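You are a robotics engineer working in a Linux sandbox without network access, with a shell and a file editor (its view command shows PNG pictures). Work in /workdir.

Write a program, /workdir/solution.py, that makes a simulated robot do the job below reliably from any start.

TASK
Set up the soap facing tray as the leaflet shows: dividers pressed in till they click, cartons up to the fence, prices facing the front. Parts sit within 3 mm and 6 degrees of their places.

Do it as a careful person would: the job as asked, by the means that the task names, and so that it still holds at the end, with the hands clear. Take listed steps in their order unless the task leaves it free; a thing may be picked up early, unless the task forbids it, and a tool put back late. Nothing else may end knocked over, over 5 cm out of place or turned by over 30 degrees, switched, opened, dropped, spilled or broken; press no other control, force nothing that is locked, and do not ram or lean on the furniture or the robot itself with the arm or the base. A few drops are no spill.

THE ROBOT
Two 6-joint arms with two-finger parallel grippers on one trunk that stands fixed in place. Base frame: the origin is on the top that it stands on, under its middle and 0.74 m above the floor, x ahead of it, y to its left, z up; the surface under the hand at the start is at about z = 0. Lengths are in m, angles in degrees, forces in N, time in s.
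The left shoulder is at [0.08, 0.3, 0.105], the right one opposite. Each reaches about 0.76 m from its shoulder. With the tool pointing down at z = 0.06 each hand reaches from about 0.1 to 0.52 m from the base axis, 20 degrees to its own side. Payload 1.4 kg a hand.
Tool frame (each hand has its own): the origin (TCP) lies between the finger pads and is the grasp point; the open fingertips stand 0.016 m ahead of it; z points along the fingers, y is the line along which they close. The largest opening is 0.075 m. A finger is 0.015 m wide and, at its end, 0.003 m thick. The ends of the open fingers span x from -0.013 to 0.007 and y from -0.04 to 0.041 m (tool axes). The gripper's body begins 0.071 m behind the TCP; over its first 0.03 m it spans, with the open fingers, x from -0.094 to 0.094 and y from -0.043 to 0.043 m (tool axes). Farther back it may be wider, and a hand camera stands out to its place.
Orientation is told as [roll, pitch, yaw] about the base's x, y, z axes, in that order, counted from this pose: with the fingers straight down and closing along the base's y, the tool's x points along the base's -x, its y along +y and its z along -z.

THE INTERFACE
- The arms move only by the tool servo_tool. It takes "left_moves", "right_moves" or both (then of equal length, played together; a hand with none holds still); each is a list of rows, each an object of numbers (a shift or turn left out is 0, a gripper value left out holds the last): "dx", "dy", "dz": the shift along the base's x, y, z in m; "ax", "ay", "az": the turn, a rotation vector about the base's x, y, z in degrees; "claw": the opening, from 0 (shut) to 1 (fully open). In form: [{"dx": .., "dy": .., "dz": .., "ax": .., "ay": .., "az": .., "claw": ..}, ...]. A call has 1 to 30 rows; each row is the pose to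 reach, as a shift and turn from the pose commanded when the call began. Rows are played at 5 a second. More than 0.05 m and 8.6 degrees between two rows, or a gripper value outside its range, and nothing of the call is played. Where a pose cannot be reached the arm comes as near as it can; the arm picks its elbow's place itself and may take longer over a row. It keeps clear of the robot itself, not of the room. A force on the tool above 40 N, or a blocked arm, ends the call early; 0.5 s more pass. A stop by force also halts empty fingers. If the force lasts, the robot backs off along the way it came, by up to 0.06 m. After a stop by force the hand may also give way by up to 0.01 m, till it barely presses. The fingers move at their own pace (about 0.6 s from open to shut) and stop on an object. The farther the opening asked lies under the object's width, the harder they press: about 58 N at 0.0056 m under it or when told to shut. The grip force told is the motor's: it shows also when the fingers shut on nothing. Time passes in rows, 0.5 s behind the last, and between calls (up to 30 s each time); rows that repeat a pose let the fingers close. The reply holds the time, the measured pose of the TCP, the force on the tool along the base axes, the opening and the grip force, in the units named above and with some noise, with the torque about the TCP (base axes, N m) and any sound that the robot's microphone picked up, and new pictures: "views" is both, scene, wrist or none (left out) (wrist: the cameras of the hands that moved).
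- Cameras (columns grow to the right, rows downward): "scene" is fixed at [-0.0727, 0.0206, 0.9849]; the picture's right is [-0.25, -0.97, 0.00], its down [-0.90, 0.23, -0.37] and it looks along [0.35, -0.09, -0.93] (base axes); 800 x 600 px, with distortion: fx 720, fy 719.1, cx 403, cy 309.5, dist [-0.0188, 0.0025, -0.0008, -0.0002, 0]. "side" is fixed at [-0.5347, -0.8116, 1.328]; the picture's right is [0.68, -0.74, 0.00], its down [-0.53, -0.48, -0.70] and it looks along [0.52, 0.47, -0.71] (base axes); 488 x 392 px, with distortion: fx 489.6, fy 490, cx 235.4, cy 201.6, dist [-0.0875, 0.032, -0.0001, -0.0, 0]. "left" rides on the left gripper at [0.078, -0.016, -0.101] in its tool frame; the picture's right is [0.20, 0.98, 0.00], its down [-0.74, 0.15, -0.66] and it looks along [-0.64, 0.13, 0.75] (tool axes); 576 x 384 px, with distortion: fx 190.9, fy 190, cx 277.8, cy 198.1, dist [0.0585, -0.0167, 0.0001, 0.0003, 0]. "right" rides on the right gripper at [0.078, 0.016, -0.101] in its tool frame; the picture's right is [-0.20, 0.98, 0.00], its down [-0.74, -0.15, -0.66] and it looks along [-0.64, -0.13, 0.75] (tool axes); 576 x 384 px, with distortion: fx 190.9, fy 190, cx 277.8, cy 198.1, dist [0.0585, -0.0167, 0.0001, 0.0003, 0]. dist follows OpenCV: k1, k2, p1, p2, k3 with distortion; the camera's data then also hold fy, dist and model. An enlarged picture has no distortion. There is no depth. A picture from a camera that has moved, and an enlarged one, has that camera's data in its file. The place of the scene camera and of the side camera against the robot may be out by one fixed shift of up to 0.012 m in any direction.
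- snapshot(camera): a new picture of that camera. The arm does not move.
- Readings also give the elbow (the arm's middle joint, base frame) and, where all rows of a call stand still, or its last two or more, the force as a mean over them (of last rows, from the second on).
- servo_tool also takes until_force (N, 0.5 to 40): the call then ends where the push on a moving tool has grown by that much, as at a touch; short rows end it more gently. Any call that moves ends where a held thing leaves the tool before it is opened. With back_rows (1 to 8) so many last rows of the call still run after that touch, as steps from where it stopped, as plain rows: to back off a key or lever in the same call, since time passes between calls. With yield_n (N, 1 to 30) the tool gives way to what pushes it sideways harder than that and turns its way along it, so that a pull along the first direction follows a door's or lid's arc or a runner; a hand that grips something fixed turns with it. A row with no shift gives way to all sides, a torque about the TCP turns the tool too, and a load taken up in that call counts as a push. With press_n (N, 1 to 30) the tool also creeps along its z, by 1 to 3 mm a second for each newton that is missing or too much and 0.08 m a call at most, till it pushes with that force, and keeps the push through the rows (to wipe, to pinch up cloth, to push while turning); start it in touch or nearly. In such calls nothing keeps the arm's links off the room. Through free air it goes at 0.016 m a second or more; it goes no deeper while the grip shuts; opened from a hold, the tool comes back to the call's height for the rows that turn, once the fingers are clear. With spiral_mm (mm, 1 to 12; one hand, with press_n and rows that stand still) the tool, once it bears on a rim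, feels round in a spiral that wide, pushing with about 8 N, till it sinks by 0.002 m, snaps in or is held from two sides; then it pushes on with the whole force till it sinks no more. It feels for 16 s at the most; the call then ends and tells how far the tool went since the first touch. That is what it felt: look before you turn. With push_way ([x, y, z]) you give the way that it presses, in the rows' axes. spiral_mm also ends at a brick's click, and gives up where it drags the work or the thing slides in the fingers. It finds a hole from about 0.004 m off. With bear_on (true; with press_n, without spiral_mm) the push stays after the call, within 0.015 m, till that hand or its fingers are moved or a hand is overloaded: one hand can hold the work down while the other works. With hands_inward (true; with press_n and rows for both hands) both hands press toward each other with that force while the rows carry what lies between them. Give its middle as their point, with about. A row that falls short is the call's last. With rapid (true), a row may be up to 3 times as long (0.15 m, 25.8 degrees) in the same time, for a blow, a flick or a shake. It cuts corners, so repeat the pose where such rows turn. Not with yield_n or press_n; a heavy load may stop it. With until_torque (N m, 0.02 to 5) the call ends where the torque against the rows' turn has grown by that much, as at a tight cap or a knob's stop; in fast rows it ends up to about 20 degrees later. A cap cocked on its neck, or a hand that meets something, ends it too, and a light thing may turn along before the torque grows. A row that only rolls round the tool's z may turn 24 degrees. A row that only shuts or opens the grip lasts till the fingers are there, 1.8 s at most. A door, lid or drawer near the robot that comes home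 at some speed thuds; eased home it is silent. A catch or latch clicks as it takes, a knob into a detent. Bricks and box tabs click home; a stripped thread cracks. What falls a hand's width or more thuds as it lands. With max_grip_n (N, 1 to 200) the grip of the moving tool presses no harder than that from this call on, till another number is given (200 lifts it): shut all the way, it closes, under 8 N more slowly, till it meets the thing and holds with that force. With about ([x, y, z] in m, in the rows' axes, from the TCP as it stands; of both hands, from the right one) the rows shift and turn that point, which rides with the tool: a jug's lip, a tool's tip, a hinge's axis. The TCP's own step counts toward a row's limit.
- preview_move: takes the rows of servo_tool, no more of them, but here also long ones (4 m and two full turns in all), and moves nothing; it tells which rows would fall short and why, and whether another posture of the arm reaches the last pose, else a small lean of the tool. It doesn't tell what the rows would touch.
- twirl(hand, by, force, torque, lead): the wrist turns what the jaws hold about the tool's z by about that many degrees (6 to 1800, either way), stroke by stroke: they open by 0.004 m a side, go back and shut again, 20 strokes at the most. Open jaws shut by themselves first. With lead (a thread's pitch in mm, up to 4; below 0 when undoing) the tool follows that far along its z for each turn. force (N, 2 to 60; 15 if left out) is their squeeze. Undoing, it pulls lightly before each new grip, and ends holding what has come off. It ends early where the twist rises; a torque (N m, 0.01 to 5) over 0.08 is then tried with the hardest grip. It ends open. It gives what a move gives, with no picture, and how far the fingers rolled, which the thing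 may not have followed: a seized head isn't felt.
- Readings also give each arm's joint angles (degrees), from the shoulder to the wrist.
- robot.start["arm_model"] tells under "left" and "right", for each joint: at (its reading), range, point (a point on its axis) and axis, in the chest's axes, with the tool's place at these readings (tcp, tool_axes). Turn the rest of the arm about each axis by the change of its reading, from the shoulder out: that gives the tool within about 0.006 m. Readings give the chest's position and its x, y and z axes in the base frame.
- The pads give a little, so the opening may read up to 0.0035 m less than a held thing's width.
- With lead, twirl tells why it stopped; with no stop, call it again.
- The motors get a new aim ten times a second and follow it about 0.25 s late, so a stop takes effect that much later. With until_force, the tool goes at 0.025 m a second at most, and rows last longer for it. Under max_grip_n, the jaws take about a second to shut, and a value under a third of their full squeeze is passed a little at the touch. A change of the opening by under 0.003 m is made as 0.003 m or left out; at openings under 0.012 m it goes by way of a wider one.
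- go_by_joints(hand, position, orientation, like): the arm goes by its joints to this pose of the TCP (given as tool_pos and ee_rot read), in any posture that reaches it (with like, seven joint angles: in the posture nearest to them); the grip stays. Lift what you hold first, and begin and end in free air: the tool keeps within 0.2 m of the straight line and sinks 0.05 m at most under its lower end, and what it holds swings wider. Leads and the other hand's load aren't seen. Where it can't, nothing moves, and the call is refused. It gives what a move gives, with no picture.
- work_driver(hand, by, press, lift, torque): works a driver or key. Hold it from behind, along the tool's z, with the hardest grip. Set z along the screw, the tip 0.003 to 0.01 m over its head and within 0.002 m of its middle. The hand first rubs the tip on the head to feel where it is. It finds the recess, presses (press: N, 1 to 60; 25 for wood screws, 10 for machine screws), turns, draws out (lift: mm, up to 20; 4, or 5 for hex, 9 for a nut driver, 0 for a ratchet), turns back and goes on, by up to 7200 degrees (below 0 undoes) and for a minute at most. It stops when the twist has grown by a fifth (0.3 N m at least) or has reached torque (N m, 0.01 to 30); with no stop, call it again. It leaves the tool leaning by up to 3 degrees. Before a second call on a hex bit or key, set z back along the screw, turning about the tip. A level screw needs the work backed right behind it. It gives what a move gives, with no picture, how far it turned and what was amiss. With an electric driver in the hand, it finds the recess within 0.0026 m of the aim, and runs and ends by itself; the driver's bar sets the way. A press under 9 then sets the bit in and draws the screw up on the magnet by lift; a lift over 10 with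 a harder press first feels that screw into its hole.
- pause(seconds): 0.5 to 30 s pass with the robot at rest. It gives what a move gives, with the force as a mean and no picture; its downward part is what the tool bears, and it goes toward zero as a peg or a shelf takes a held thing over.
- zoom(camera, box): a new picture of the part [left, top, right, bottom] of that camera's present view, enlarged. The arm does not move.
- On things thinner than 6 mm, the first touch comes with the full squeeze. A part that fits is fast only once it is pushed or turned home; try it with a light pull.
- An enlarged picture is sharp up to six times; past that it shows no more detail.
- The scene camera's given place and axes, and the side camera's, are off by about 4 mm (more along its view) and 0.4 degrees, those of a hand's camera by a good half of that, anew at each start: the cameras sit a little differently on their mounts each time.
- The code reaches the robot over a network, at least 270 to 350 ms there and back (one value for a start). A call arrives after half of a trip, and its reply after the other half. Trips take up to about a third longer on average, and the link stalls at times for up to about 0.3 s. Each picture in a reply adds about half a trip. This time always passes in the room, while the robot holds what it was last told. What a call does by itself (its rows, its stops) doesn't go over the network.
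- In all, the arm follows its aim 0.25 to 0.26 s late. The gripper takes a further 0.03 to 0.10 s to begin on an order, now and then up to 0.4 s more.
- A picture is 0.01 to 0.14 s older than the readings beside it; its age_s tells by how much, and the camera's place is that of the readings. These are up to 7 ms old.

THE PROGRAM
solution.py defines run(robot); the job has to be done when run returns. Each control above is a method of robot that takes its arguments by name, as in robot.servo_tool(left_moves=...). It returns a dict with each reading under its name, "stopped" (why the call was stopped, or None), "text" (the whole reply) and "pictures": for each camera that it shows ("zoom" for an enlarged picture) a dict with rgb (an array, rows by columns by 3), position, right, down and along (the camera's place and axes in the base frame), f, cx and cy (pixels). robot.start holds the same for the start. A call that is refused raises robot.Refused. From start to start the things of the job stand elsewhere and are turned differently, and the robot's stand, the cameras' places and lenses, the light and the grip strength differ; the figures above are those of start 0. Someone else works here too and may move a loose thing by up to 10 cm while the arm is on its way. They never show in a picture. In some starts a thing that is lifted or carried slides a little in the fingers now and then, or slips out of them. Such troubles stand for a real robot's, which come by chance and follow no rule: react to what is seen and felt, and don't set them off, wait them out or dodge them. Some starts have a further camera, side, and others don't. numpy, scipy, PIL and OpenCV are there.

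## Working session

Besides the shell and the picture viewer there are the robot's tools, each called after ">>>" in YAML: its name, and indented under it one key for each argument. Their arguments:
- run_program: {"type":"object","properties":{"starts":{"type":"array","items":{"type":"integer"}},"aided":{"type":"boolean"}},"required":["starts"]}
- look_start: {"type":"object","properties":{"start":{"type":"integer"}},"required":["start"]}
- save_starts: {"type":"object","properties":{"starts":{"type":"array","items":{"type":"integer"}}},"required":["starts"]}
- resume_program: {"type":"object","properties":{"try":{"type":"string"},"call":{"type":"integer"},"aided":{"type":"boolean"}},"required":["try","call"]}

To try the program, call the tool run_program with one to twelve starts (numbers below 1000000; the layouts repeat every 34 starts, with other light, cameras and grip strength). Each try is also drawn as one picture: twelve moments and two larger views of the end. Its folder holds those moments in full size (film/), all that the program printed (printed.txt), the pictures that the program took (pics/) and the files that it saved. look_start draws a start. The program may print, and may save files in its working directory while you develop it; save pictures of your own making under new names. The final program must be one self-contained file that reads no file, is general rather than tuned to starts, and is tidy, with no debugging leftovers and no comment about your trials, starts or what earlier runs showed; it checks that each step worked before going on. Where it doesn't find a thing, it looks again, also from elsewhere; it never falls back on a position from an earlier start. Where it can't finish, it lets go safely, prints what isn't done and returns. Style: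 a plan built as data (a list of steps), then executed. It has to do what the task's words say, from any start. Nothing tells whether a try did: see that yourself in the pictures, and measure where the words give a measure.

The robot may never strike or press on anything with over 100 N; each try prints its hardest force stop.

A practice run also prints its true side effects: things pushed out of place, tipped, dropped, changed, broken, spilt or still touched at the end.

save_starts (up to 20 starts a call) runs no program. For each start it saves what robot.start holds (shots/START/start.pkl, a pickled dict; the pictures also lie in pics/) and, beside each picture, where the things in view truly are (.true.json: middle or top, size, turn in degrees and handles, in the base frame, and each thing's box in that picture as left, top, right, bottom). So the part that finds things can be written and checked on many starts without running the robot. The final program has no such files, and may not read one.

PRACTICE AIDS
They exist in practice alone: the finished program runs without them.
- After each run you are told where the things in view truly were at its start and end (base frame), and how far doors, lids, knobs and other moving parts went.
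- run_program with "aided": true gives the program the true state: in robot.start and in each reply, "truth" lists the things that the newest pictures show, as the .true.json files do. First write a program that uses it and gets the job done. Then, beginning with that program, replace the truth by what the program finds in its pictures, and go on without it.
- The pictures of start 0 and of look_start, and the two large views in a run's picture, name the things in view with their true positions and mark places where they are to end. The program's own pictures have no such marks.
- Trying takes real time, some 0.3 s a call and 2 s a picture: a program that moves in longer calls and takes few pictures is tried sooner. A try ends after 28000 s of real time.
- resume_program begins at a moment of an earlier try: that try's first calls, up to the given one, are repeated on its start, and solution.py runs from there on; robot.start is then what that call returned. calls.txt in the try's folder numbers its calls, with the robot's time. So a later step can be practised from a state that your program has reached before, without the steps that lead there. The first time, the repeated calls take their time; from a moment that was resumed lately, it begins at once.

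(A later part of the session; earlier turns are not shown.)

```bash
cd /workdir && cat src/c_fit.py src/d_kin.py
```

```text
# ---------------------------------------------------------------- pictures

class View:
    """A picture without distortion, in log colours, with its camera's pose."""

    def __init__(self, picture):
        rgb = picture["rgb"]
        self.f, self.c = float(picture["f"]), np.array([picture["cx"], picture["cy"]], float)
        if "dist" in picture:
            lens = np.array([[self.f, 0, self.c[0]], [0, picture["fy"], self.c[1]], [0, 0, 1]])
            plain = np.array([[self.f, 0, self.c[0]], [0, self.f, self.c[1]], [0, 0, 1]])
            maps = cv2.initUndistortRectifyMap(lens, np.array(picture["dist"], float), None, plain,
                                               rgb.shape[1::-1], cv2.CV_32FC1)
            rgb = cv2.remap(rgb, *maps, cv2.INTER_CUBIC, borderMode=cv2.BORDER_REPLICATE)
        self.rgb = rgb
        self.size = np.array(rgb.shape[1::-1])
        self.soft = cv2.GaussianBlur(rgb.astype(np.float32), (0, 0), 0.7)
        axes = np.array([picture["right"], picture["down"], picture["along"]], float).T
        u, _, vt = np.linalg.svd(axes)
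        self.given = frame(u @ vt, picture["position"])
        self.pose = self.given

    def project(self, P):
        C = (np.asarray(P) - self.pose[:3, 3]) @ self.pose[:3, :3]
        return self.f * C[..., :2] / np.maximum(C[..., 2:], 1e-3) + self.c, C[..., 2]

    def rays(self, uv):
        xy = (uv - self.c) / self.f
        return np.concatenate([xy, np.ones_like(xy[..., :1])], -1) @ self.pose[:3, :3].T

    def at_height(self, uv, z):
        d = self.rays(np.asarray(uv, float))
        return self.pose[:3, 3] + d * (z - self.pose[2, 3]) / d[..., 2:]

    def inside(self, uv, margin=2):
        return ((uv > margin) & (uv < self.size - 1 - margin)).all(-1)

    def colours(self, uv):
        flat = uv.reshape(-1, 2).astype(np.float32)
        flat = np.resize(flat, (len(flat) // 1024 + 1, 1024, 2))
        out = cv2.remap(self.soft, flat, None, cv2.INTER_LINEAR, borderMode=cv2.BORDER_REPLICATE)
        return out.reshape(-1, 3)[:uv.size // 2].reshape(uv.shape[:-1] + (3,))


class Camera:
    """Takes pictures and enlarged parts of them. `locate` tells the camera's true pose, given a picture or none."""

    def __init__(self, call, name, picture, locate):
        self.call, self.name, self.locate = call, name, locate
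        self.whole, self.bend, self.kept = View(picture), picture["dist"][:2] if "dist" in picture else (0, 0), []

    def view(self, picture):
        view = View(picture)
        view.pose = self.locate(view)
        return view

    def shot(self):
        self.kept = []
        return self.view(self.call("snapshot", camera=self.name)["pictures"][self.name])

    def close_up(self, points, most=3.5, anew=False):
        """An enlarged picture that shows the points, as far as the camera does. Earlier ones serve until the next shot."""
        whole = self.whole
        whole.pose = self.locate(None)
        uv, ahead = whole.project(points)
        r2 = np.minimum((((uv - whole.c) / whole.f) ** 2).sum(1, keepdims=True), 3)
        uv = np.clip(whole.c + (uv - whole.c) * (1 + self.bend[0] * r2 + self.bend[1] * r2 ** 2), 0, whole.size - 1)
        lo, hi = uv.min(0), uv.max(0)
        size = np.rint(whole.size * np.clip(((hi - lo + 30) / whole.size).max(), 1 / most, 1))
        self.kept = [] if anew else self.kept
        for corner, span, view in self.kept:
            if span[0] < 1.3 * size[0] and (corner <= np.maximum(lo - 10, 0)).all() and (corner + span >= np.minimum(hi + 10, whole.size)).all():
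                view.pose = whole.pose
                return view
        corner = np.clip(np.rint((lo + hi - size) / 2), 0, whole.size - size)
        reply = self.call("zoom", camera=self.name, box=[int(v) for v in (*corner, *(corner + size))])
        self.kept.append((corner, size, self.view(reply["pictures"]["zoom"])))
        return self.kept[-1][2]


def cast(view, things, uv):
    """For each pixel: the depth, the thing's number, the paint and the normal of what is seen there."""
    eye, d = view.pose[:3, 3], view.rays(uv)
    depth = np.where(d[:, 2] < -1e-6, -eye[2] / np.minimum(d[:, 2], -1e-6), 9.0)
    owner, paint = np.full(len(uv), -1), np.zeros(len(uv), int)
    normal = np.tile(Z, (len(uv), 1))
    order = np.argsort(uv[:, 0])
    us, vs = uv[order, 0], uv[order, 1]
    for k, thing in enumerate(things):
        R = thing.pose[:3, :3]
        local_eye = (eye - thing.pose[:3, 3]) @ R
        spots, ahead = view.project(apply(thing.pose, thing.shape.corners))
        first = 0
        for s in thing.shape.solids:
            part = slice(first, first + len(s.corners))
            first = part.stop
            if ahead[part].max() < 0.005:
                continue
            lo, hi = spots[part].min(0), spots[part].max(0)
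            a, b = np.searchsorted(us, (lo[0], hi[0]))
            idx = order[a:b][(vs[a:b] >= lo[1]) & (vs[a:b] <= hi[1])]
            if not len(idx):
                continue
            normals = s.planes[:, :3] @ R.T
            rate = d[idx] @ normals.T
            t = -(s.planes[:, :3] @ local_eye + s.planes[:, 3]) / np.where(np.abs(rate) < 1e-9, 1e-9, rate)
            enter = np.where(rate < 0, t, -9.0)
            near, far = enter.max(1), np.where(rate >= 0, t, 9.0).min(1)
            hit = (near < far) & (near > 0) & (near < depth[idx])
            idx = idx[hit]
            depth[idx], owner[idx], paint[idx] = near[hit], k, PAINT_NUMBER[s.paint]
            normal[idx] = normals[enter[hit].argmax(1)]
    return depth, owner, paint, normal


def expected_tone(paint, normal):
    level = np.clip(normal[:, 2:], 0, 1)
    return PAINT_TONE[paint, 0] * level + PAINT_TONE[paint, 1] * (1 - level)


class Edges:
    """The points on the things' edges that should show in a view, and the colour step across each."""

    def __init__(self, view, things, chosen, pitch=4.0):
        P, W, who = [np.zeros((0, 3))], [np.zeros((0, 3))], [np.zeros(0, int)]
        for k, thing in enumerate(things):
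            if thing in chosen:
                P.append(apply(thing.pose, thing.shape.points))
                W.append(thing.shape.ways @ thing.pose[:3, :3].T)
                who.append(np.full(len(P[-1]), k))
        P, W, who = np.vstack(P), np.vstack(W), np.concatenate(who)
        uv, z = view.project(P)
        along = view.project(P + 1.5 * MM * W)[0] - uv
        length = np.linalg.norm(along, axis=1)
        keep = view.inside(uv, 3) & (z > 0.02) & (np.arange(len(P)) * 0.618034 % 1 < length / pitch)
        P, uv, z, who, along = P[keep], uv[keep], z[keep], who[keep], unit(along[keep])
        n = along[:, ::-1] * (1, -1)
        both = [v.reshape((2, len(P)) + v.shape[1:]) for v in cast(view, things, np.vstack([uv + 0.4 * n, uv - 0.4 * n]))]
        depth, owner, paint, normal = both
        near = np.abs(depth - z) < 4 * z / view.f
        step = expected_tone(paint[0], normal[0]) - expected_tone(paint[1], normal[1])
        same = paint[0] == paint[1]
        shaded = ~same & (normal[..., 2] < 0.7).any(0)
        step[shaded, 0] /= 1 + 2 * np.linalg.norm(step[shaded, 1:], axis=1)
        keep = ((owner == who) & near).any(0) & (depth > z - 6 * z / view.f).all(0)
        keep &= (np.linalg.norm(step, axis=1) > 0.14) & (paint != PAINT_NUMBER["unknown"]).all(0)
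        self.view, self.P, self.uv, self.z, self.n, self.who = view, P[keep], uv[keep], z[keep], n[keep], who[keep]
        self.size = np.linalg.norm(step[keep], axis=1)
        self.step = unit(step[keep]).astype(np.float32)
        self.trust = np.where(same[keep], 0.5, 1.0)

    def pull(self):
        """How many pixels each point moves across its edge, per metre that it moves in space."""
        v = self.view
        g = np.c_[self.n * v.f, -(self.n * (self.uv - v.c)).sum(1)] / self.z[:, None]
        return g @ v.pose[:3, :3].T

    def profile(self, reach):
        """How well the picture shows the expected step at each whole pixel across the edge. Highlights are paler."""
        offsets = np.arange(-reach - 1, reach + 2)
        spots = self.uv[:, None] + offsets[:, None] * self.n[:, None]
        along = self.n[:, None, ::-1] * (1.2, -1.2)
        rgb = (self.view.colours(spots) + self.view.colours(spots + along) + self.view.colours(spots - along)) / 3
        t = tone(rgb)
        change = t[:, 2:] - t[:, :-2]
        vivid = np.clip((252 - np.maximum(rgb[:, 2:], rgb[:, :-2]).max(2, keepdims=True)) / 35, 0.3, 1)
        match = np.maximum((change * unit(self.step[:, None] * vivid ** np.float32((0, 1, 1)))).sum(2), 0)
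        match *= (match / np.maximum(np.linalg.norm(change, axis=2), 1e-6)) ** 2
        match *= self.view.inside(spots[:, 1:-1], 1)
        return match, np.linalg.norm(rgb[:, 2:] - rgb[:, :-2], axis=2)


class Freedom:
    """Lets things or views move together: the spreads (or covariance) of three shifts and three turns in a frame."""

    def __init__(self, members, where, spread):
        self.members, self.where = list(members), where
        spread = np.asarray(spread, float)
        self.spread = np.linalg.cholesky(spread + 1e-13 * np.eye(6)) if spread.ndim == 2 else np.diag(spread + 1e-7)
        self.value = np.zeros(6)

    @property
    def change(self):
        return self.spread @ self.value

    def motion(self):
        return self.where @ frame(rot(self.change[3:]), self.change[:3]) @ inv(self.where)

    def columns(self, edges, things):
        sign = np.array([t in self.members for t in things], float)[edges.who] - (edges.view in self.members)
        g, R = edges.pull() * sign[:, None], self.where[:3, :3]
        return np.c_[g @ R, cross(edges.P - apply(self.where, self.change[:3]), g) @ R] @ self.spread


class Fit:
    """Moves the freedoms (inner ones first) until the chosen things' edges lie on those in the views."""

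    def __init__(self, views, things, chosen, freedoms, tries=0, pitch=4.0, reach=None):
        self.views, self.things, self.chosen, self.freedoms = views, things, chosen, freedoms
        self.before = {member: member.pose for f in freedoms for member in f.members}
        self.rng = np.random.default_rng(0)
        self.found, self.count, self.score, self.cover = {}, {}, 0.0, np.eye(6 * len(freedoms))
        if not self.expect(pitch * 1.5):
            return
        reach = reach or int(np.clip(2.6 * np.percentile(np.linalg.norm(self.J, axis=1), 85) + 1, 4, 45))
        self.measure(reach)
        self.settle(self.search(tries, reach))
        for last, r in enumerate((min(reach, 5), 3)):
            if not self.expect(pitch):
                return
            self.measure(r)
            self.settle(self.value, widths=(1.2, 0.8) if last else (2.0, 1.3, 1.0))
        self.judge()

    @property
    def value(self):
        return np.concatenate([f.value for f in self.freedoms])

    def expect(self, pitch):
        """Lists the edge points that should show; tells whether there are enough."""
        self.edges = [e for e in (Edges(v, self.things, self.chosen, pitch) for v in self.views) if len(e.P)]
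        if sum(len(e.P) for e in self.edges) < 8:
            return False
        self.J = np.vstack([np.hstack([f.columns(e, self.things) for f in self.freedoms]) for e in self.edges])
        return True

    def measure(self, reach):
        """Finds the likeliest steps within so many pixels of each edge point."""
        profiles = [e.profile(reach + 1) for e in self.edges]
        match, slope = (np.vstack(v) for v in zip(*profiles))
        self.trust = np.concatenate([e.trust for e in self.edges])
        self.who = np.concatenate([e.who for e in self.edges])
        size = np.concatenate([e.size for e in self.edges])
        mid = match[:, 1:-1]
        peak = (mid >= match[:, :-2]) & (mid > match[:, 2:])
        strength = mid / np.minimum(0.04 + 0.12 * size, 0.2)[:, None]
        self.weight = np.where(peak, strength ** 3 / (1 + strength ** 3), 0) * (0.5 + 0.5 * mid / (mid.max(1, keepdims=True) + 1e-6))
        slope = np.where((slope[:, 1:-1] > slope[:, :-2] * 0.7) & (slope[:, 1:-1] > slope[:, 2:] * 0.7), 1, 0)[..., None] * np.stack(
            [slope[:, :-2], slope[:, 1:-1], slope[:, 2:]], -1)
        bend = np.maximum(2 * slope[..., 1] - slope[..., 0] - slope[..., 2], 1e-6)
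        self.spot = np.arange(-reach, reach + 1) + np.clip(0.5 * (slope[..., 2] - slope[..., 0]) / bend, -0.9, 0.9)
        best = np.argsort(-self.weight, axis=1)[:, :max(3, reach // 3)]
        self.peaks = np.take_along_axis(self.spot, best, 1), np.take_along_axis(self.weight, best, 1)

    def improve(self, value, start, width):
        """One step towards the edges that lie within about `width` pixels; gives the new value and its score."""
        spot, weight = self.peaks
        off = spot - (self.J @ (value - start))[:, None]
        near = weight * np.exp(-0.5 * (off / width) ** 2)
        total = near.sum(1)
        w = self.trust * total / (total + 0.15)
        miss = (near * off).sum(1) / (total + 1e-9)
        gain = 1 / (0.6 * width) ** 2 / 4
        self.cover = self.J.T @ (self.J * (w * gain)[:, None]) + np.eye(len(value))
        step = np.linalg.solve(self.cover, self.J.T @ (w * gain * miss) - value)
        self.near = near.max(1)
        return value + step, float(self.trust @ self.near) - 1.0 * float(value @ value)

    def search(self, tries, reach):
        """Starts from several places within the spreads, and keeps the one that ends best."""
        start = self.value
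        seeds = [start]
        if tries:
            draws = self.rng.normal(size=(60 * tries, len(start)))
            rows = self.rng.permutation(len(self.J))[:300]
            blur = max(1.5, reach / 7)
            spot, weight = (v[rows] for v in self.peaks)
            grid = np.arange(-reach, reach + 1)
            table = (weight[..., None] * np.exp(-0.5 * ((spot[..., None] - grid) / blur) ** 2)).max(1)
            table = np.pad(table * self.trust[rows, None], ((0, 0), (1, 1)))
            cells = np.clip(np.rint(draws @ self.J[rows].T).astype(int) + reach + 1, 0, 2 * reach + 2)
            seeds += list(start + draws[np.argsort(-table[np.arange(len(rows)), cells].sum(1))[:tries]])
        results = []
        for k, value in enumerate(seeds):
            width = reach / 2.5 if k == 0 else max(2.5, reach / 5)
            while width > 1.3:
                value, score = self.improve(value, start, width)
                width *= 0.8
            for _ in range(2):
                value, score = self.improve(value, start, 1.3)
            results.append((score, k, value))
        if tries:
            value = start
            for width in (2.0, 1.6, 1.3, 1.3):
                value, score = self.improve(value, start, width)
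            results.append((score, -1, value))
        return max(results, key=lambda r: r[0])[2]

    def settle(self, value, widths=(1.3,)):
        start = self.value
        for width in widths:
            for _ in range(2):
                value, self.score = self.improve(value, start, width)
        self.undo()
        for k, f in enumerate(self.freedoms):
            f.value = value[6 * k:6 * k + 6]
            for member in f.members:
                member.pose = f.motion() @ member.pose

    def undo(self):
        for member, pose in self.before.items():
            member.pose = pose

    def judge(self):
        for k in set(self.who):
            mine = self.who == k
            self.count[self.things[k]] = int(mine.sum())
            self.found[self.things[k]] = float(np.average(self.near[mine] > 0.2, weights=self.trust[mine]))

    def share(self, *things):
        """The share of the things' expected edge points that were found."""
        count = sum(self.count.get(t, 0) for t in things)
        return sum(self.found[t] * self.count[t] for t in things if t in self.count) / count if count >= 12 else 0.0

    def doubt(self, freedom):
        """The covariance that is left of a freedom's shifts and turns."""
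        k = 6 * self.freedoms.index(freedom)
        return freedom.spread @ np.linalg.inv(self.cover)[k:k + 6, k:k + 6] @ freedom.spread.T

# ---------------------------------------------------------------- arm geometry

TOOL_DOWN = np.diag([-1.0, 1.0, -1.0])


def signed_angle(a, b, axis):
    return np.arctan2(cross(a, b) @ axis, b @ a - (a @ axis) * (b @ axis))


def turns(axis, angles):
    """Rotation matrices about one axis."""
    K, angles = cross(np.eye(3), axis), np.asarray(angles)[..., None, None]
    return np.eye(3) + np.sin(angles) * K + (1 - np.cos(angles)) * (K @ K)


class Chain:
    """An arm's joints: a turntable, three parallel pitch joints, and a wrist of two crossing joints."""

    def __init__(self, start, side):
        model = start["arm_model"][side]
        chest = frame(np.array(start["chest axes"], float).T, start["chest position"])
        self.used = [k for k, (lo, hi) in enumerate(model["range"]) if hi > lo]
        self.at = np.array(model["at"])[self.used] * DEG
        self.lo, self.hi = np.array(model["range"])[self.used].T * DEG
        self.points = apply(chest, np.array(model["point"])[self.used])
        self.axes = unit(np.array(model["axis"])[self.used] @ chest[:3, :3].T)
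        u, _, vt = np.linalg.svd(np.array(model["tool_axes"], float).T)
        self.tool = chest @ frame(u @ vt, model["tcp"])
        self.ahead = unit(cross(self.axes[1], Z))
        wrist = self.points[5] + self.axes[5] * ((self.points[4] - self.points[5]) @ self.axes[5])
        self.wrist = apply(inv(self.tool), wrist)
        self.flat = [complex((p - self.points[0]) @ self.ahead, p[2]) for p in (*self.points[1:4], wrist)]
        straight = self.at[2] + np.angle((self.flat[2] - self.flat[1]) / (self.flat[1] - self.flat[0]))
        self.least, self.most = self.lo.copy(), self.hi.copy()
        self.least[2], self.least[4], self.most[4] = straight + 10 * DEG, 15 * DEG, 165 * DEG

    def forward(self, q):
        """The tool's pose, and a point and the axis of each joint; for one posture or many."""
        q = np.asarray(q)
        R, p, points, axes = np.broadcast_to(np.eye(3), q.shape[:-1] + (3, 3)), np.zeros(q.shape[:-1] + (3,)), [], []
        for k, (point, axis) in enumerate(zip(self.points, self.axes)):
            points.append(R @ point + p)
            axes.append(R @ axis)
            R = R @ turns(axis, q[..., k] - self.at[k])
            p = points[-1] - R @ point
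        T = np.zeros(q.shape[:-1] + (4, 4))
        T[..., :3, :3], T[..., :3, 3], T[..., 3, 3] = R, p, 1
        return T @ self.tool, np.stack(points, -2), np.stack(axes, -2)

    def pose(self, q):
        return self.forward(q)[0]

    def jacobian(self, q):
        T, points, axes = self.forward(q)
        return np.c_[cross(axes, T[:3, 3] - points), axes].T

    def solve(self, T):
        """The joint angles for tool poses, with the elbow up. Out of reach, the arm is straight."""
        wrist = T[..., :3, :3] @ self.wrist + T[..., :3, 3] - self.points[0] * (1, 1, 0)
        swing = wrap(np.arctan2(wrist[..., 1], wrist[..., 0]) - heading(self.ahead))
        R = turns(Z, -swing) @ T[..., :3, :3]
        side, z0 = self.axes[1], self.tool[:3, 2]
        pitch = signed_angle(z0, R[..., 2], side)
        shoulder, elbow, knuckle, centre = self.flat
        reach = np.hypot(wrist[..., 0], wrist[..., 1]) + 1j * wrist[..., 2] + (knuckle - centre) * np.exp(-1j * pitch) - shoulder
        a, b, d = abs(elbow - shoulder), abs(knuckle - elbow), np.abs(reach)
        upper = a * reach / d * np.exp(1j * np.arccos(np.clip((a * a + d * d - b * b) / (2 * a * d), -1, 1)))
        first, second = -np.angle(upper / (elbow - shoulder)), -np.angle((reach - upper) / (knuckle - elbow))
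        R = turns(side, -pitch) @ R
        lean = signed_angle(z0, R[..., 2], self.axes[4])
        roll = signed_angle(self.tool[:3, 0], (turns(self.axes[4], -lean) @ R)[..., 0], self.axes[5])
        q = self.at + np.stack([swing * self.axes[0, 2], first, second - first, pitch - second, lean, roll], -1)
        middle = (self.lo + self.hi) / 2
        return middle + wrap(q - middle)

    def margin(self, q):
        """How far the nearest joint is from the end of its useful range."""
        return np.minimum(q - self.least, self.most - q).min(-1)


def link_solid(a, b, radius):
    """An eight-sided bar from a to b."""
    along = unit(b - a)
    side = unit(cross(along, Z + 0.01 * X))
    ring = [radius * (np.cos(t) * side + np.sin(t) * cross(along, side)) for t in np.arange(8) * np.pi / 4]
    return Solid([(p + r) / MM for p in (a - 0.7 * radius * along, b + 0.7 * radius * along) for r in ring], "unknown", False)


def arm_shape(chain, q):
    """The arm's links, from its foot to its wrist, in the base frame."""
    _, points, _ = chain.forward(q)
    bends = [points[0] * (1, 1, 0), *points[1:4]]
    return Shape([link_solid(a, b, r) for a, b, r in zip(bends, bends[1:], (0.06, 0.055, 0.055))])
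```

```bash
cd /workdir && cat src/e_find.py src/f_world.py
```

```text
# ---------------------------------------------------------------- finding things by their colours

# Tones relative to the table's: paint, mean, spread.
SWATCHES = [
    ("table", (0, 0, 0), (0.15, 0.025, 0.045)), ("table", (-0.55, 0.02, 0.04), (0.3, 0.035, 0.07)),
    ("plate", (-0.1, -0.11, -0.26), (0.25, 0.04, 0.06)), ("plate", (-1.1, -0.1, -0.26), (0.5, 0.05, 0.08)),
    ("wood", (-0.05, 0.11, 0.16), (0.22, 0.035, 0.07)), ("wood", (-0.9, 0.23, 0.42), (0.35, 0.06, 0.13)),
    ("red", (-0.1, 0.42, 0.08), (0.25, 0.12, 0.1)), ("red", (-1.0, 0.8, 0.5), (0.35, 0.25, 0.2)),
    ("blue", (-0.3, -0.47, -0.85), (0.3, 0.12, 0.2)), ("blue", (-1.0, -0.42, -1.0), (0.35, 0.12, 0.22)),
    ("white", (0.36, -0.04, -0.13), (0.12, 0.03, 0.06)),
    ("pink", (0.29, 0.14, -0.13), (0.14, 0.05, 0.05)), ("pink", (-0.3, 0.25, 0.0), (0.3, 0.08, 0.08)),
    ("green", (0.12, -0.3, -0.05), (0.18, 0.08, 0.06)), ("green", (-0.45, -0.25, 0.1), (0.3, 0.1, 0.1)),
    ("yellow", (0.3, -0.01, 0.12), (0.1, 0.025, 0.06)),
    ("yellow", (0.2, 0.02, 0.36), (0.15, 0.03, 0.14)), ("yellow", (-0.35, 0.08, 0.58), (0.3, 0.05, 0.2))]
WORK_AREA = np.array([[0.03, -0.66], [0.72, 0.66]])


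def pixel_grid(lo, hi, step):
    return np.mgrid[lo[0]:hi[0]:step, lo[1]:hi[1]:step].reshape(2, -1).T.astype(float)


def outline(view, thing, grow=0):
    """A mask of the pixels that the thing covers."""
    mask = np.zeros(view.size[::-1], np.uint8)
    for solid in thing.shape.solids:
        uv, ahead = view.project(apply(thing.pose, solid.corners))
        if ahead.min() > 0.01:
            cv2.fillConvexPoly(mask, cv2.convexHull(np.rint(uv * 16).astype(np.int32)), 1, cv2.LINE_8, 4)
    return cv2.dilate(mask, np.ones((2 * grow + 1,) * 2, np.uint8)) > 0


def telling(paint, normal):
    """Where the colour tells something: white in shade looks like the table."""
    return (paint != PAINT_NUMBER["unknown"]) & ((paint != PAINT_NUMBER["white"]) | (normal[:, 2] > 0.7))


class Survey:
    """How much each pixel of a view looks like each paint."""

    def __init__(self, view, known):
        self.view = view
        ground = view.at_height(pixel_grid((0, 0), view.size, 1), 0.02)[:, :2].reshape(*view.size, 2).swapaxes(0, 1)
        self.open = ((ground > WORK_AREA[0]) & (ground < WORK_AREA[1])).all(2) & view.rgb.any(2)
        self.hidden = ~view.rgb.any(2)
        for thing in known:
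            self.claim(thing)
        tones = tone(view.soft)
        middle = tones[self.open & (ground[..., 0] < 0.55) & (np.abs(ground[..., 1]) < 0.35 + abs(view.pose[1, 3]))][::7]
        for _ in range(2):
            middle = middle[np.abs(middle - np.median(middle, 0))[:, 1:].max(1) < 0.08]
        tones -= np.median(middle, 0)
        coarse = cv2.resize(tones, None, fx=0.125, fy=0.125, interpolation=cv2.INTER_NEAREST)
        bare = self.classify(coarse)["table"][..., None] ** 2
        blur = 0.045 * view.f / view.pose[2, 3] / 8
        light = cv2.GaussianBlur(coarse * bare, (0, 0), blur) / (cv2.GaussianBlur(bare, (0, 0), blur)[..., None] + 0.05)
        self.maps = self.classify(tones - cv2.resize(light * np.float32((0.5, 1, 1)), tuple(view.size)))
        m = self.maps
        m.update(black=m["plate"], label=m["white"] + m["plate"], pink=m["pink"] + 0.7 * m["red"],
                 red=m["red"] + 0.6 * m["pink"], wood=m["wood"] + 0.6 * m["red"] + 0.2 * m["yellow"])
        bare = cv2.erode((self.open & (m["table"] > 0.7)).astype(np.uint8), np.ones((9, 9), np.uint8))
        count, patches, sizes, _ = cv2.connectedComponentsWithStats(bare)
        if count > 1:
            wide = np.isin(patches, 1 + np.flatnonzero(sizes[1:, 4] > 0.008 * sizes[1:, 4].max()))
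            top = cv2.fillConvexPoly(np.zeros_like(bare), cv2.convexHull(cv2.findNonZero(wide.astype(np.uint8))), 1)
            self.open &= cv2.dilate(top, np.ones((15, 15), np.uint8)) > 0

    @staticmethod
    def classify(tones):
        likeness = {}
        for paint, mean, spread in SWATCHES:
            miss = cv2.transform(np.square((tones - np.float32(mean)) / np.float32(spread)), np.ones((1, 3), np.float32))
            likeness[paint] = likeness.get(paint, 0) + 1 / np.square(np.square(1 + miss / 6))
        total = sum(likeness.values()) + np.float32(1e-3)
        return {paint: v / total for paint, v in likeness.items()}

    def claim(self, thing):
        """Takes the pixels of a known thing out of the search."""
        mask = outline(self.view, thing, 1)
        self.open &= ~mask
        self.hidden |= mask

    def evidence(self, blur):
        """For each paint's number, its map with the claimed pixels taken out."""
        stack = np.zeros((len(PAINTS),) + self.open.shape, np.float32)
        for paint, seen in self.maps.items():
            stack[PAINT_NUMBER[paint]] = cv2.GaussianBlur(np.where(self.open, seen, np.float32(0.25) * self.hidden), (0, 0), blur)
        return stack

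    def seeds(self, paint, area, most):
        """The middles of the patches of a paint that could be a thing with that area seen from above."""
        size = np.sqrt(area) * self.view.f / self.view.pose[2, 3]
        seen = self.maps[paint] * self.open
        dense = cv2.GaussianBlur(seen, (0, 0), 0.35 * size) - 0.8 * cv2.blur(seen, (int(2.5 * size),) * 2)
        rows, columns = np.nonzero((dense == cv2.dilate(dense, np.ones((int(0.8 * size) | 1,) * 2))) & (dense > 0.03))
        return np.c_[columns, rows][np.argsort(-dense[rows, columns])[:most]].astype(float)

    def contrast(self, shape, pose, paint, stack, shifts):
        """For each shift in pixels: how much more of its paints there is on the shape than round it. And its area."""
        view = self.view
        corners = cv2.convexHull(view.project(apply(pose, shape.corners))[0].astype(np.float32))[:, 0]
        rim = 0.007 * view.f / view.pose[2, 3]
        step = max(1.0, np.sqrt((cv2.contourArea(corners) + rim * cv2.arcLength(corners, True)) / 450))
        uv = pixel_grid(corners.min(0) - rim, corners.max(0) + rim, step)
        uv += (np.arange(len(uv))[:, None] * (0.618, 0.382) % 1 - 0.5) * step
        outward = unit(np.roll(corners, -1, 0) - corners)[:, ::-1] * (1, -1)
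        uv = uv[(uv @ outward.T - (corners * outward).sum(1)).max(1) < rim]
        _, owner, paints, normal = cast(view, [Thing("", pose, shape)], uv)
        inside, ring = (owner == 0) & telling(paints, normal), owner < 0
        if inside.sum() < 5:
            return np.zeros(len(shifts)), 0.0
        weight = inside * np.maximum(np.bincount(paints, inside)[paints], 1) ** -0.3
        weight = weight / weight.sum() - 0.7 * ring / max(ring.sum(), 1)
        paints[ring] = PAINT_NUMBER[paint]
        u, v = (np.clip(np.rint(uv[:, k]).astype(int) + shifts[:, k, None], 0, view.size[k] - 1) for k in (0, 1))
        return stack[paints, v, u] @ weight, (owner == 0).sum() * step ** 2

    def match(self, shape, paint, rests, seed, stack, turns, stray=None):
        """The pose near a pixel in which the shape stands out best, and its contrast there."""
        view = self.view

        def best_of(seed, reach, poses):
            shifts = pixel_grid((-reach,) * 2, (reach + 0.1,) * 2, max(1.0, reach / 9)).round().astype(int)
            results = []
            for pose in poses:
                middle = apply(pose, shape.middle)
                values, area = self.contrast(shape, moved(pose, view.at_height(seed, middle[2]) - middle), paint, stack, shifts)
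                spot = seed + shifts[values.argmax()]
                results.append((values.max() * area ** 0.25, values.max(), spot, moved(pose, view.at_height(spot, middle[2]) - middle)))
            return max(results, key=lambda r: r[0])

        reach = (stray or 0.3 * norm(shape.hi - shape.lo)) * view.f / view.pose[2, 3]
        _, value, spot, pose = best_of(seed, reach, [turn(Z, yaw) @ rest for rest in rests for yaw in turns])
        if value > 0.1:
            nudges = np.linspace(-0.6, 0.6, 7) * (turns[1] - turns[0])
            _, value, spot, pose = best_of(spot, max(2, reach // 6), [turn(Z, a) @ pose for a in nudges])
        return pose, float(value)

    def agreement(self, thing, things):
        """The share of the thing's pixels that have its colours, and the share of it that is in view."""
        corners = self.view.project(thing.corners)[0]
        lo, hi = np.maximum(corners.min(0), 0), np.minimum(corners.max(0), self.view.size - 1)
        if (hi - lo).min() < 2:
            return 0.0, 0.0
        uv = np.floor(pixel_grid(lo, hi, max(1.0, np.sqrt((hi - lo).prod() / 2500))))
        uv = uv[cast(self.view, [thing], uv)[1] == 0]
        _, owner, paint, normal = cast(self.view, [thing] + [t for t in things if t is not thing], uv)
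        keep = (owner == 0) & telling(paint, normal)
        if keep.sum() < 5:
            return 0.0, 0.0
        u, v = uv[keep].astype(int).T
        names = list(PAINTS)
        right = sum(self.maps[names[k]][v, u][paint[keep] == k].sum() for k in set(paint[keep]))
        return float(right / keep.sum()), float((owner == 0).mean())


class Clutter:
    """A map of how tall unknown things on the table may be, from what a view shows that is neither table nor kit."""

    CELL, TALLEST = 0.008, 0.12

    def __init__(self, survey=None):
        self.corner = WORK_AREA[0] - 0.1
        self.height = np.zeros(np.ceil((WORK_AREA[1] + 0.1 - self.corner) / self.CELL).astype(int))
        if survey:
            view = survey.view
            odd = cv2.morphologyEx(((survey.maps["table"] < 0.15) & ~survey.hidden).astype(np.uint8), cv2.MORPH_OPEN, np.ones((7, 7), np.uint8))
            odd = cv2.morphologyEx(odd, cv2.MORPH_CLOSE, np.ones((9, 9), np.uint8))
            cells = np.indices(self.height.shape).transpose(1, 2, 0) * self.CELL + self.corner
            standing = np.ones(self.height.shape, bool)
            for z in np.arange(0.005, self.TALLEST, 0.01):
                uv = view.project(np.dstack([cells, np.full(self.height.shape, z)]))[0]
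                u, v = np.clip(np.rint(uv).astype(int), 0, view.size - 1).transpose(2, 0, 1)
                standing &= (odd[v, u] > 0) & view.inside(uv)
                self.height += 0.01 * standing
        self.away = cv2.distanceTransform((self.height == 0).astype(np.uint8), cv2.DIST_L2, 3).clip(0, 100) * self.CELL
        self.height = cv2.dilate(self.height, np.ones((3, 3)))

    def cells(self, points):
        cells = np.clip(np.rint((points[..., :2] - self.corner) / self.CELL).astype(int), 0, np.array(self.height.shape) - 1)
        return cells[..., 0], cells[..., 1]

    def distance(self, points):
        return self.away[self.cells(points)]

    def price(self, points):
        """What it costs to put each set of points where something may be."""
        height = self.height[self.cells(points)]
        return np.minimum(60 * ((height - points[..., 2]) * (height > 0)).max(-1, initial=0), 3)

# ---------------------------------------------------------------- where everything is

def resting(name, *turns):
    """Poses on the table, one for each of the given turns."""
    return [moved(T, -Z * apply(T, SHAPES[name].corners)[:, 2].min()) for T in turns]


def flat_freedom(things, shift_by, turn_by, lift=0.0, tilt=0.0):
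    return Freedom(things, frame(None, things[0].place), (shift_by, shift_by, lift, tilt, tilt, turn_by))


def joined(*parts):
    return Shape([Solid(apply(pose, s.corners) / MM, s.paint) for name, pose in parts for s in SHAPES[name].solids])


UPRIGHT, ON_BACK, ON_FACE = np.eye(4), turn(X, -np.pi / 2), turn(X, np.pi / 2)
ON_LEFT, ON_RIGHT = turn(Y, -np.pi / 2), turn(Y, np.pi / 2)

# What comes as one: its name, the paint to look for, that paint's area from above, and its members.
GROUPS = [
    ("tray", "plate", 0.03, [("tray", UPRIGHT)]),
    ("leaflet", "green", 0.0005, [("leaflet", UPRIGHT)]),
    ("stand", "red", 0.002, [("stand", UPRIGHT), ("fence", shift(0, 0, 0.0225))]),
    ("rack", "wood", 0.015, [("rack", UPRIGHT)] + [("divider", shift(x * MM, 0, 0.033)) for x in RACK_SLOTS]),
    ("rail", "wood", 0.006, [("rail", UPRIGHT)])]

# Loose parts by paint: name, how many, the usual way to lie, and the ways after a fall.
LOOSE = {
    "blue": [("sled", 3, [UPRIGHT], [ON_LEFT, ON_RIGHT, ON_BACK])],
    "white": [("divider", 4, [], [ON_LEFT])],
    "red": [("fence", 1, [], [ON_BACK, UPRIGHT])],
    **{paint: [(f"{paint} carton", 2, [UPRIGHT], [ON_BACK, ON_LEFT]),
               (f"{paint} ticket", 1, [ON_BACK], [UPRIGHT, ON_FACE])] for paint in LANES}}
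TURN_DOUBT = {"tray": 0.02, "stand": 0.02, "rail": 0.02, "rack": 0.03, "fence": 0.03, "sled": 0.05, "divider": 0.05}


def price_is_low(view, ticket):
    """Whether the heavy print of the price lies in the lower half of the ticket's label."""
    spots = np.mgrid[-11:11.1:0.5, -5.4:-5:1, 1:6.1:0.5].reshape(3, -1).T * MM
    upper, lower = (view.colours(view.project(apply(ticket.pose, spots * (1, 1, s)))[0]).mean() for s in (1, -1))
    return lower < upper


class World:
    """The things on the table, as the cameras show them."""

    def __init__(self):
        self.things = []

    def named(self, name):
        return [t for t in self.things if t.name == name]

    def inspect(self, camera, things, blockers, doubt=1.0):
        """Fits things that move as one to an enlarged picture; gives the share of their edges that it shows."""
        view, first = camera.close_up(corners_of(things)), things[0]
        around = [t for t in self.things if t not in things] + blockers
        fit = Fit([view], around + things, things, [flat_freedom(things, 0.003 * doubt, TURN_DOUBT.get(first.kind, 0.1) * doubt)], 8)
        if first.kind == "ticket" and first.pose[2, 1] < -0.7 and not price_is_low(view, first):
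            first.pose = first.pose @ turn(Y, np.pi)
        return fit.share(*things)

    def find_group(self, camera, survey, blockers, name, paint, area, members):
        shape, stack, found = joined(*members), survey.evidence(1.0), []
        turns = np.arange(-np.pi, 0, 6 * DEG)
        if name == "leaflet":
            turns, shape.middle = np.arange(-120, -59, 4) * DEG, np.array([0.106, 0.016, 0.033])
        for seed in survey.seeds(paint, area, 14 if name == "leaflet" else 6):
            pose, agree = survey.match(shape, paint, [UPRIGHT], seed, stack, turns, 0.02 if name == "leaflet" else None)
            for flip in ((0, np.pi) if name == "tray" else (0,)) if agree > 0.15 else ():
                things, share = [Thing(n, pose @ turn(Z, flip) @ T) for n, T in members], 0
                if name != "leaflet":
                    fit = Fit([survey.view], self.things + things + blockers, things, [flat_freedom(things, 0.005, 0.04)], 8)
                    share = max(fit.share(t) for t in things[:2])
                found.append((agree + 0.7 * share, len(found), agree, things))
        found = sorted(found, reverse=True)[:3]
        trace(name, np.round([f[0] for f in found], 2))  #DBG
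        if name != "leaflet":
            found = [(agree + self.inspect(camera, things, blockers), k, agree, things)
                     for score, k, agree, things in found if score > max(0.4, found[0][0] - 0.3)]
        trace(name, np.round([f[0] for f in found], 2))  #DBG
        SCORES.append((name, sorted([f[0] for f in found])[::-1][:1]))  #DBG
        if found and max(found)[0] > (0.4 if name == "leaflet" else 0.7):
            self.things += max(found)[3]
            for thing in max(found)[3]:
                survey.claim(thing)

    def find_loose(self, camera, survey, blockers, paint, kinds, fallen):
        """Adds the best match of a missing part in that paint; tells whether there was one."""
        stack, found = survey.evidence(0.6), []
        for seed in survey.seeds(paint, 0.001, 8):
            for name, usual, other in kinds:
                for rest in resting(name, *usual, *other * fallen):
                    for half in (0, np.pi) if name == "sled" else (0,):
                        turns = half + np.arange(0, np.pi, (4 if name == "fence" else 12) * DEG)
                        pose, agree = survey.match(SHAPES[name], paint, [rest], seed, stack, turns)
                        if agree > 0.15:
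                            thing = Thing(name, pose)
                            fit = Fit([survey.view], self.things + [thing] + blockers, [thing], [flat_freedom([thing], 0.003, 0.1)], 6)
                            found.append((agree + 0.7 * fit.share(thing), len(found), agree, thing))
        found = sorted(found, reverse=True)[:4]
        trace(paint, [(f[3].kind, round(f[0], 2)) for f in found])  #DBG
        found = [(0.6 * agree + self.inspect(camera, [thing], blockers), k, agree, thing)
                 for score, k, agree, thing in found if score > max(0.4, found[0][0] - 0.3)]
        trace('   ', [(f[3].kind, round(f[0], 2), round(f[2], 2)) for f in found])  #DBG
        if not found or max(found)[0] < 0.75:
            return False
        SCORES.append((max(found)[3].name, [max(found)[0]]))  #DBG
        self.things.append(max(found)[3])
        survey.claim(self.things[-1])
        return True

    def missing(self, paint):
        return [(name, usual, other) for name, count, usual, other in LOOSE[paint] if len(self.named(name)) < count]

    def search(self, camera, view, blockers, fallen=False):
        """Looks in a camera's view for whatever has no known place."""
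        survey = Survey(view, blockers + self.things)
        for group in GROUPS:
            if not self.named(group[0]):
                self.find_group(camera, survey, blockers, *group)
        for paint in LOOSE:
            while self.missing(paint) and self.find_loose(camera, survey, blockers, paint, self.missing(paint), fallen):
                pass
        return survey
```

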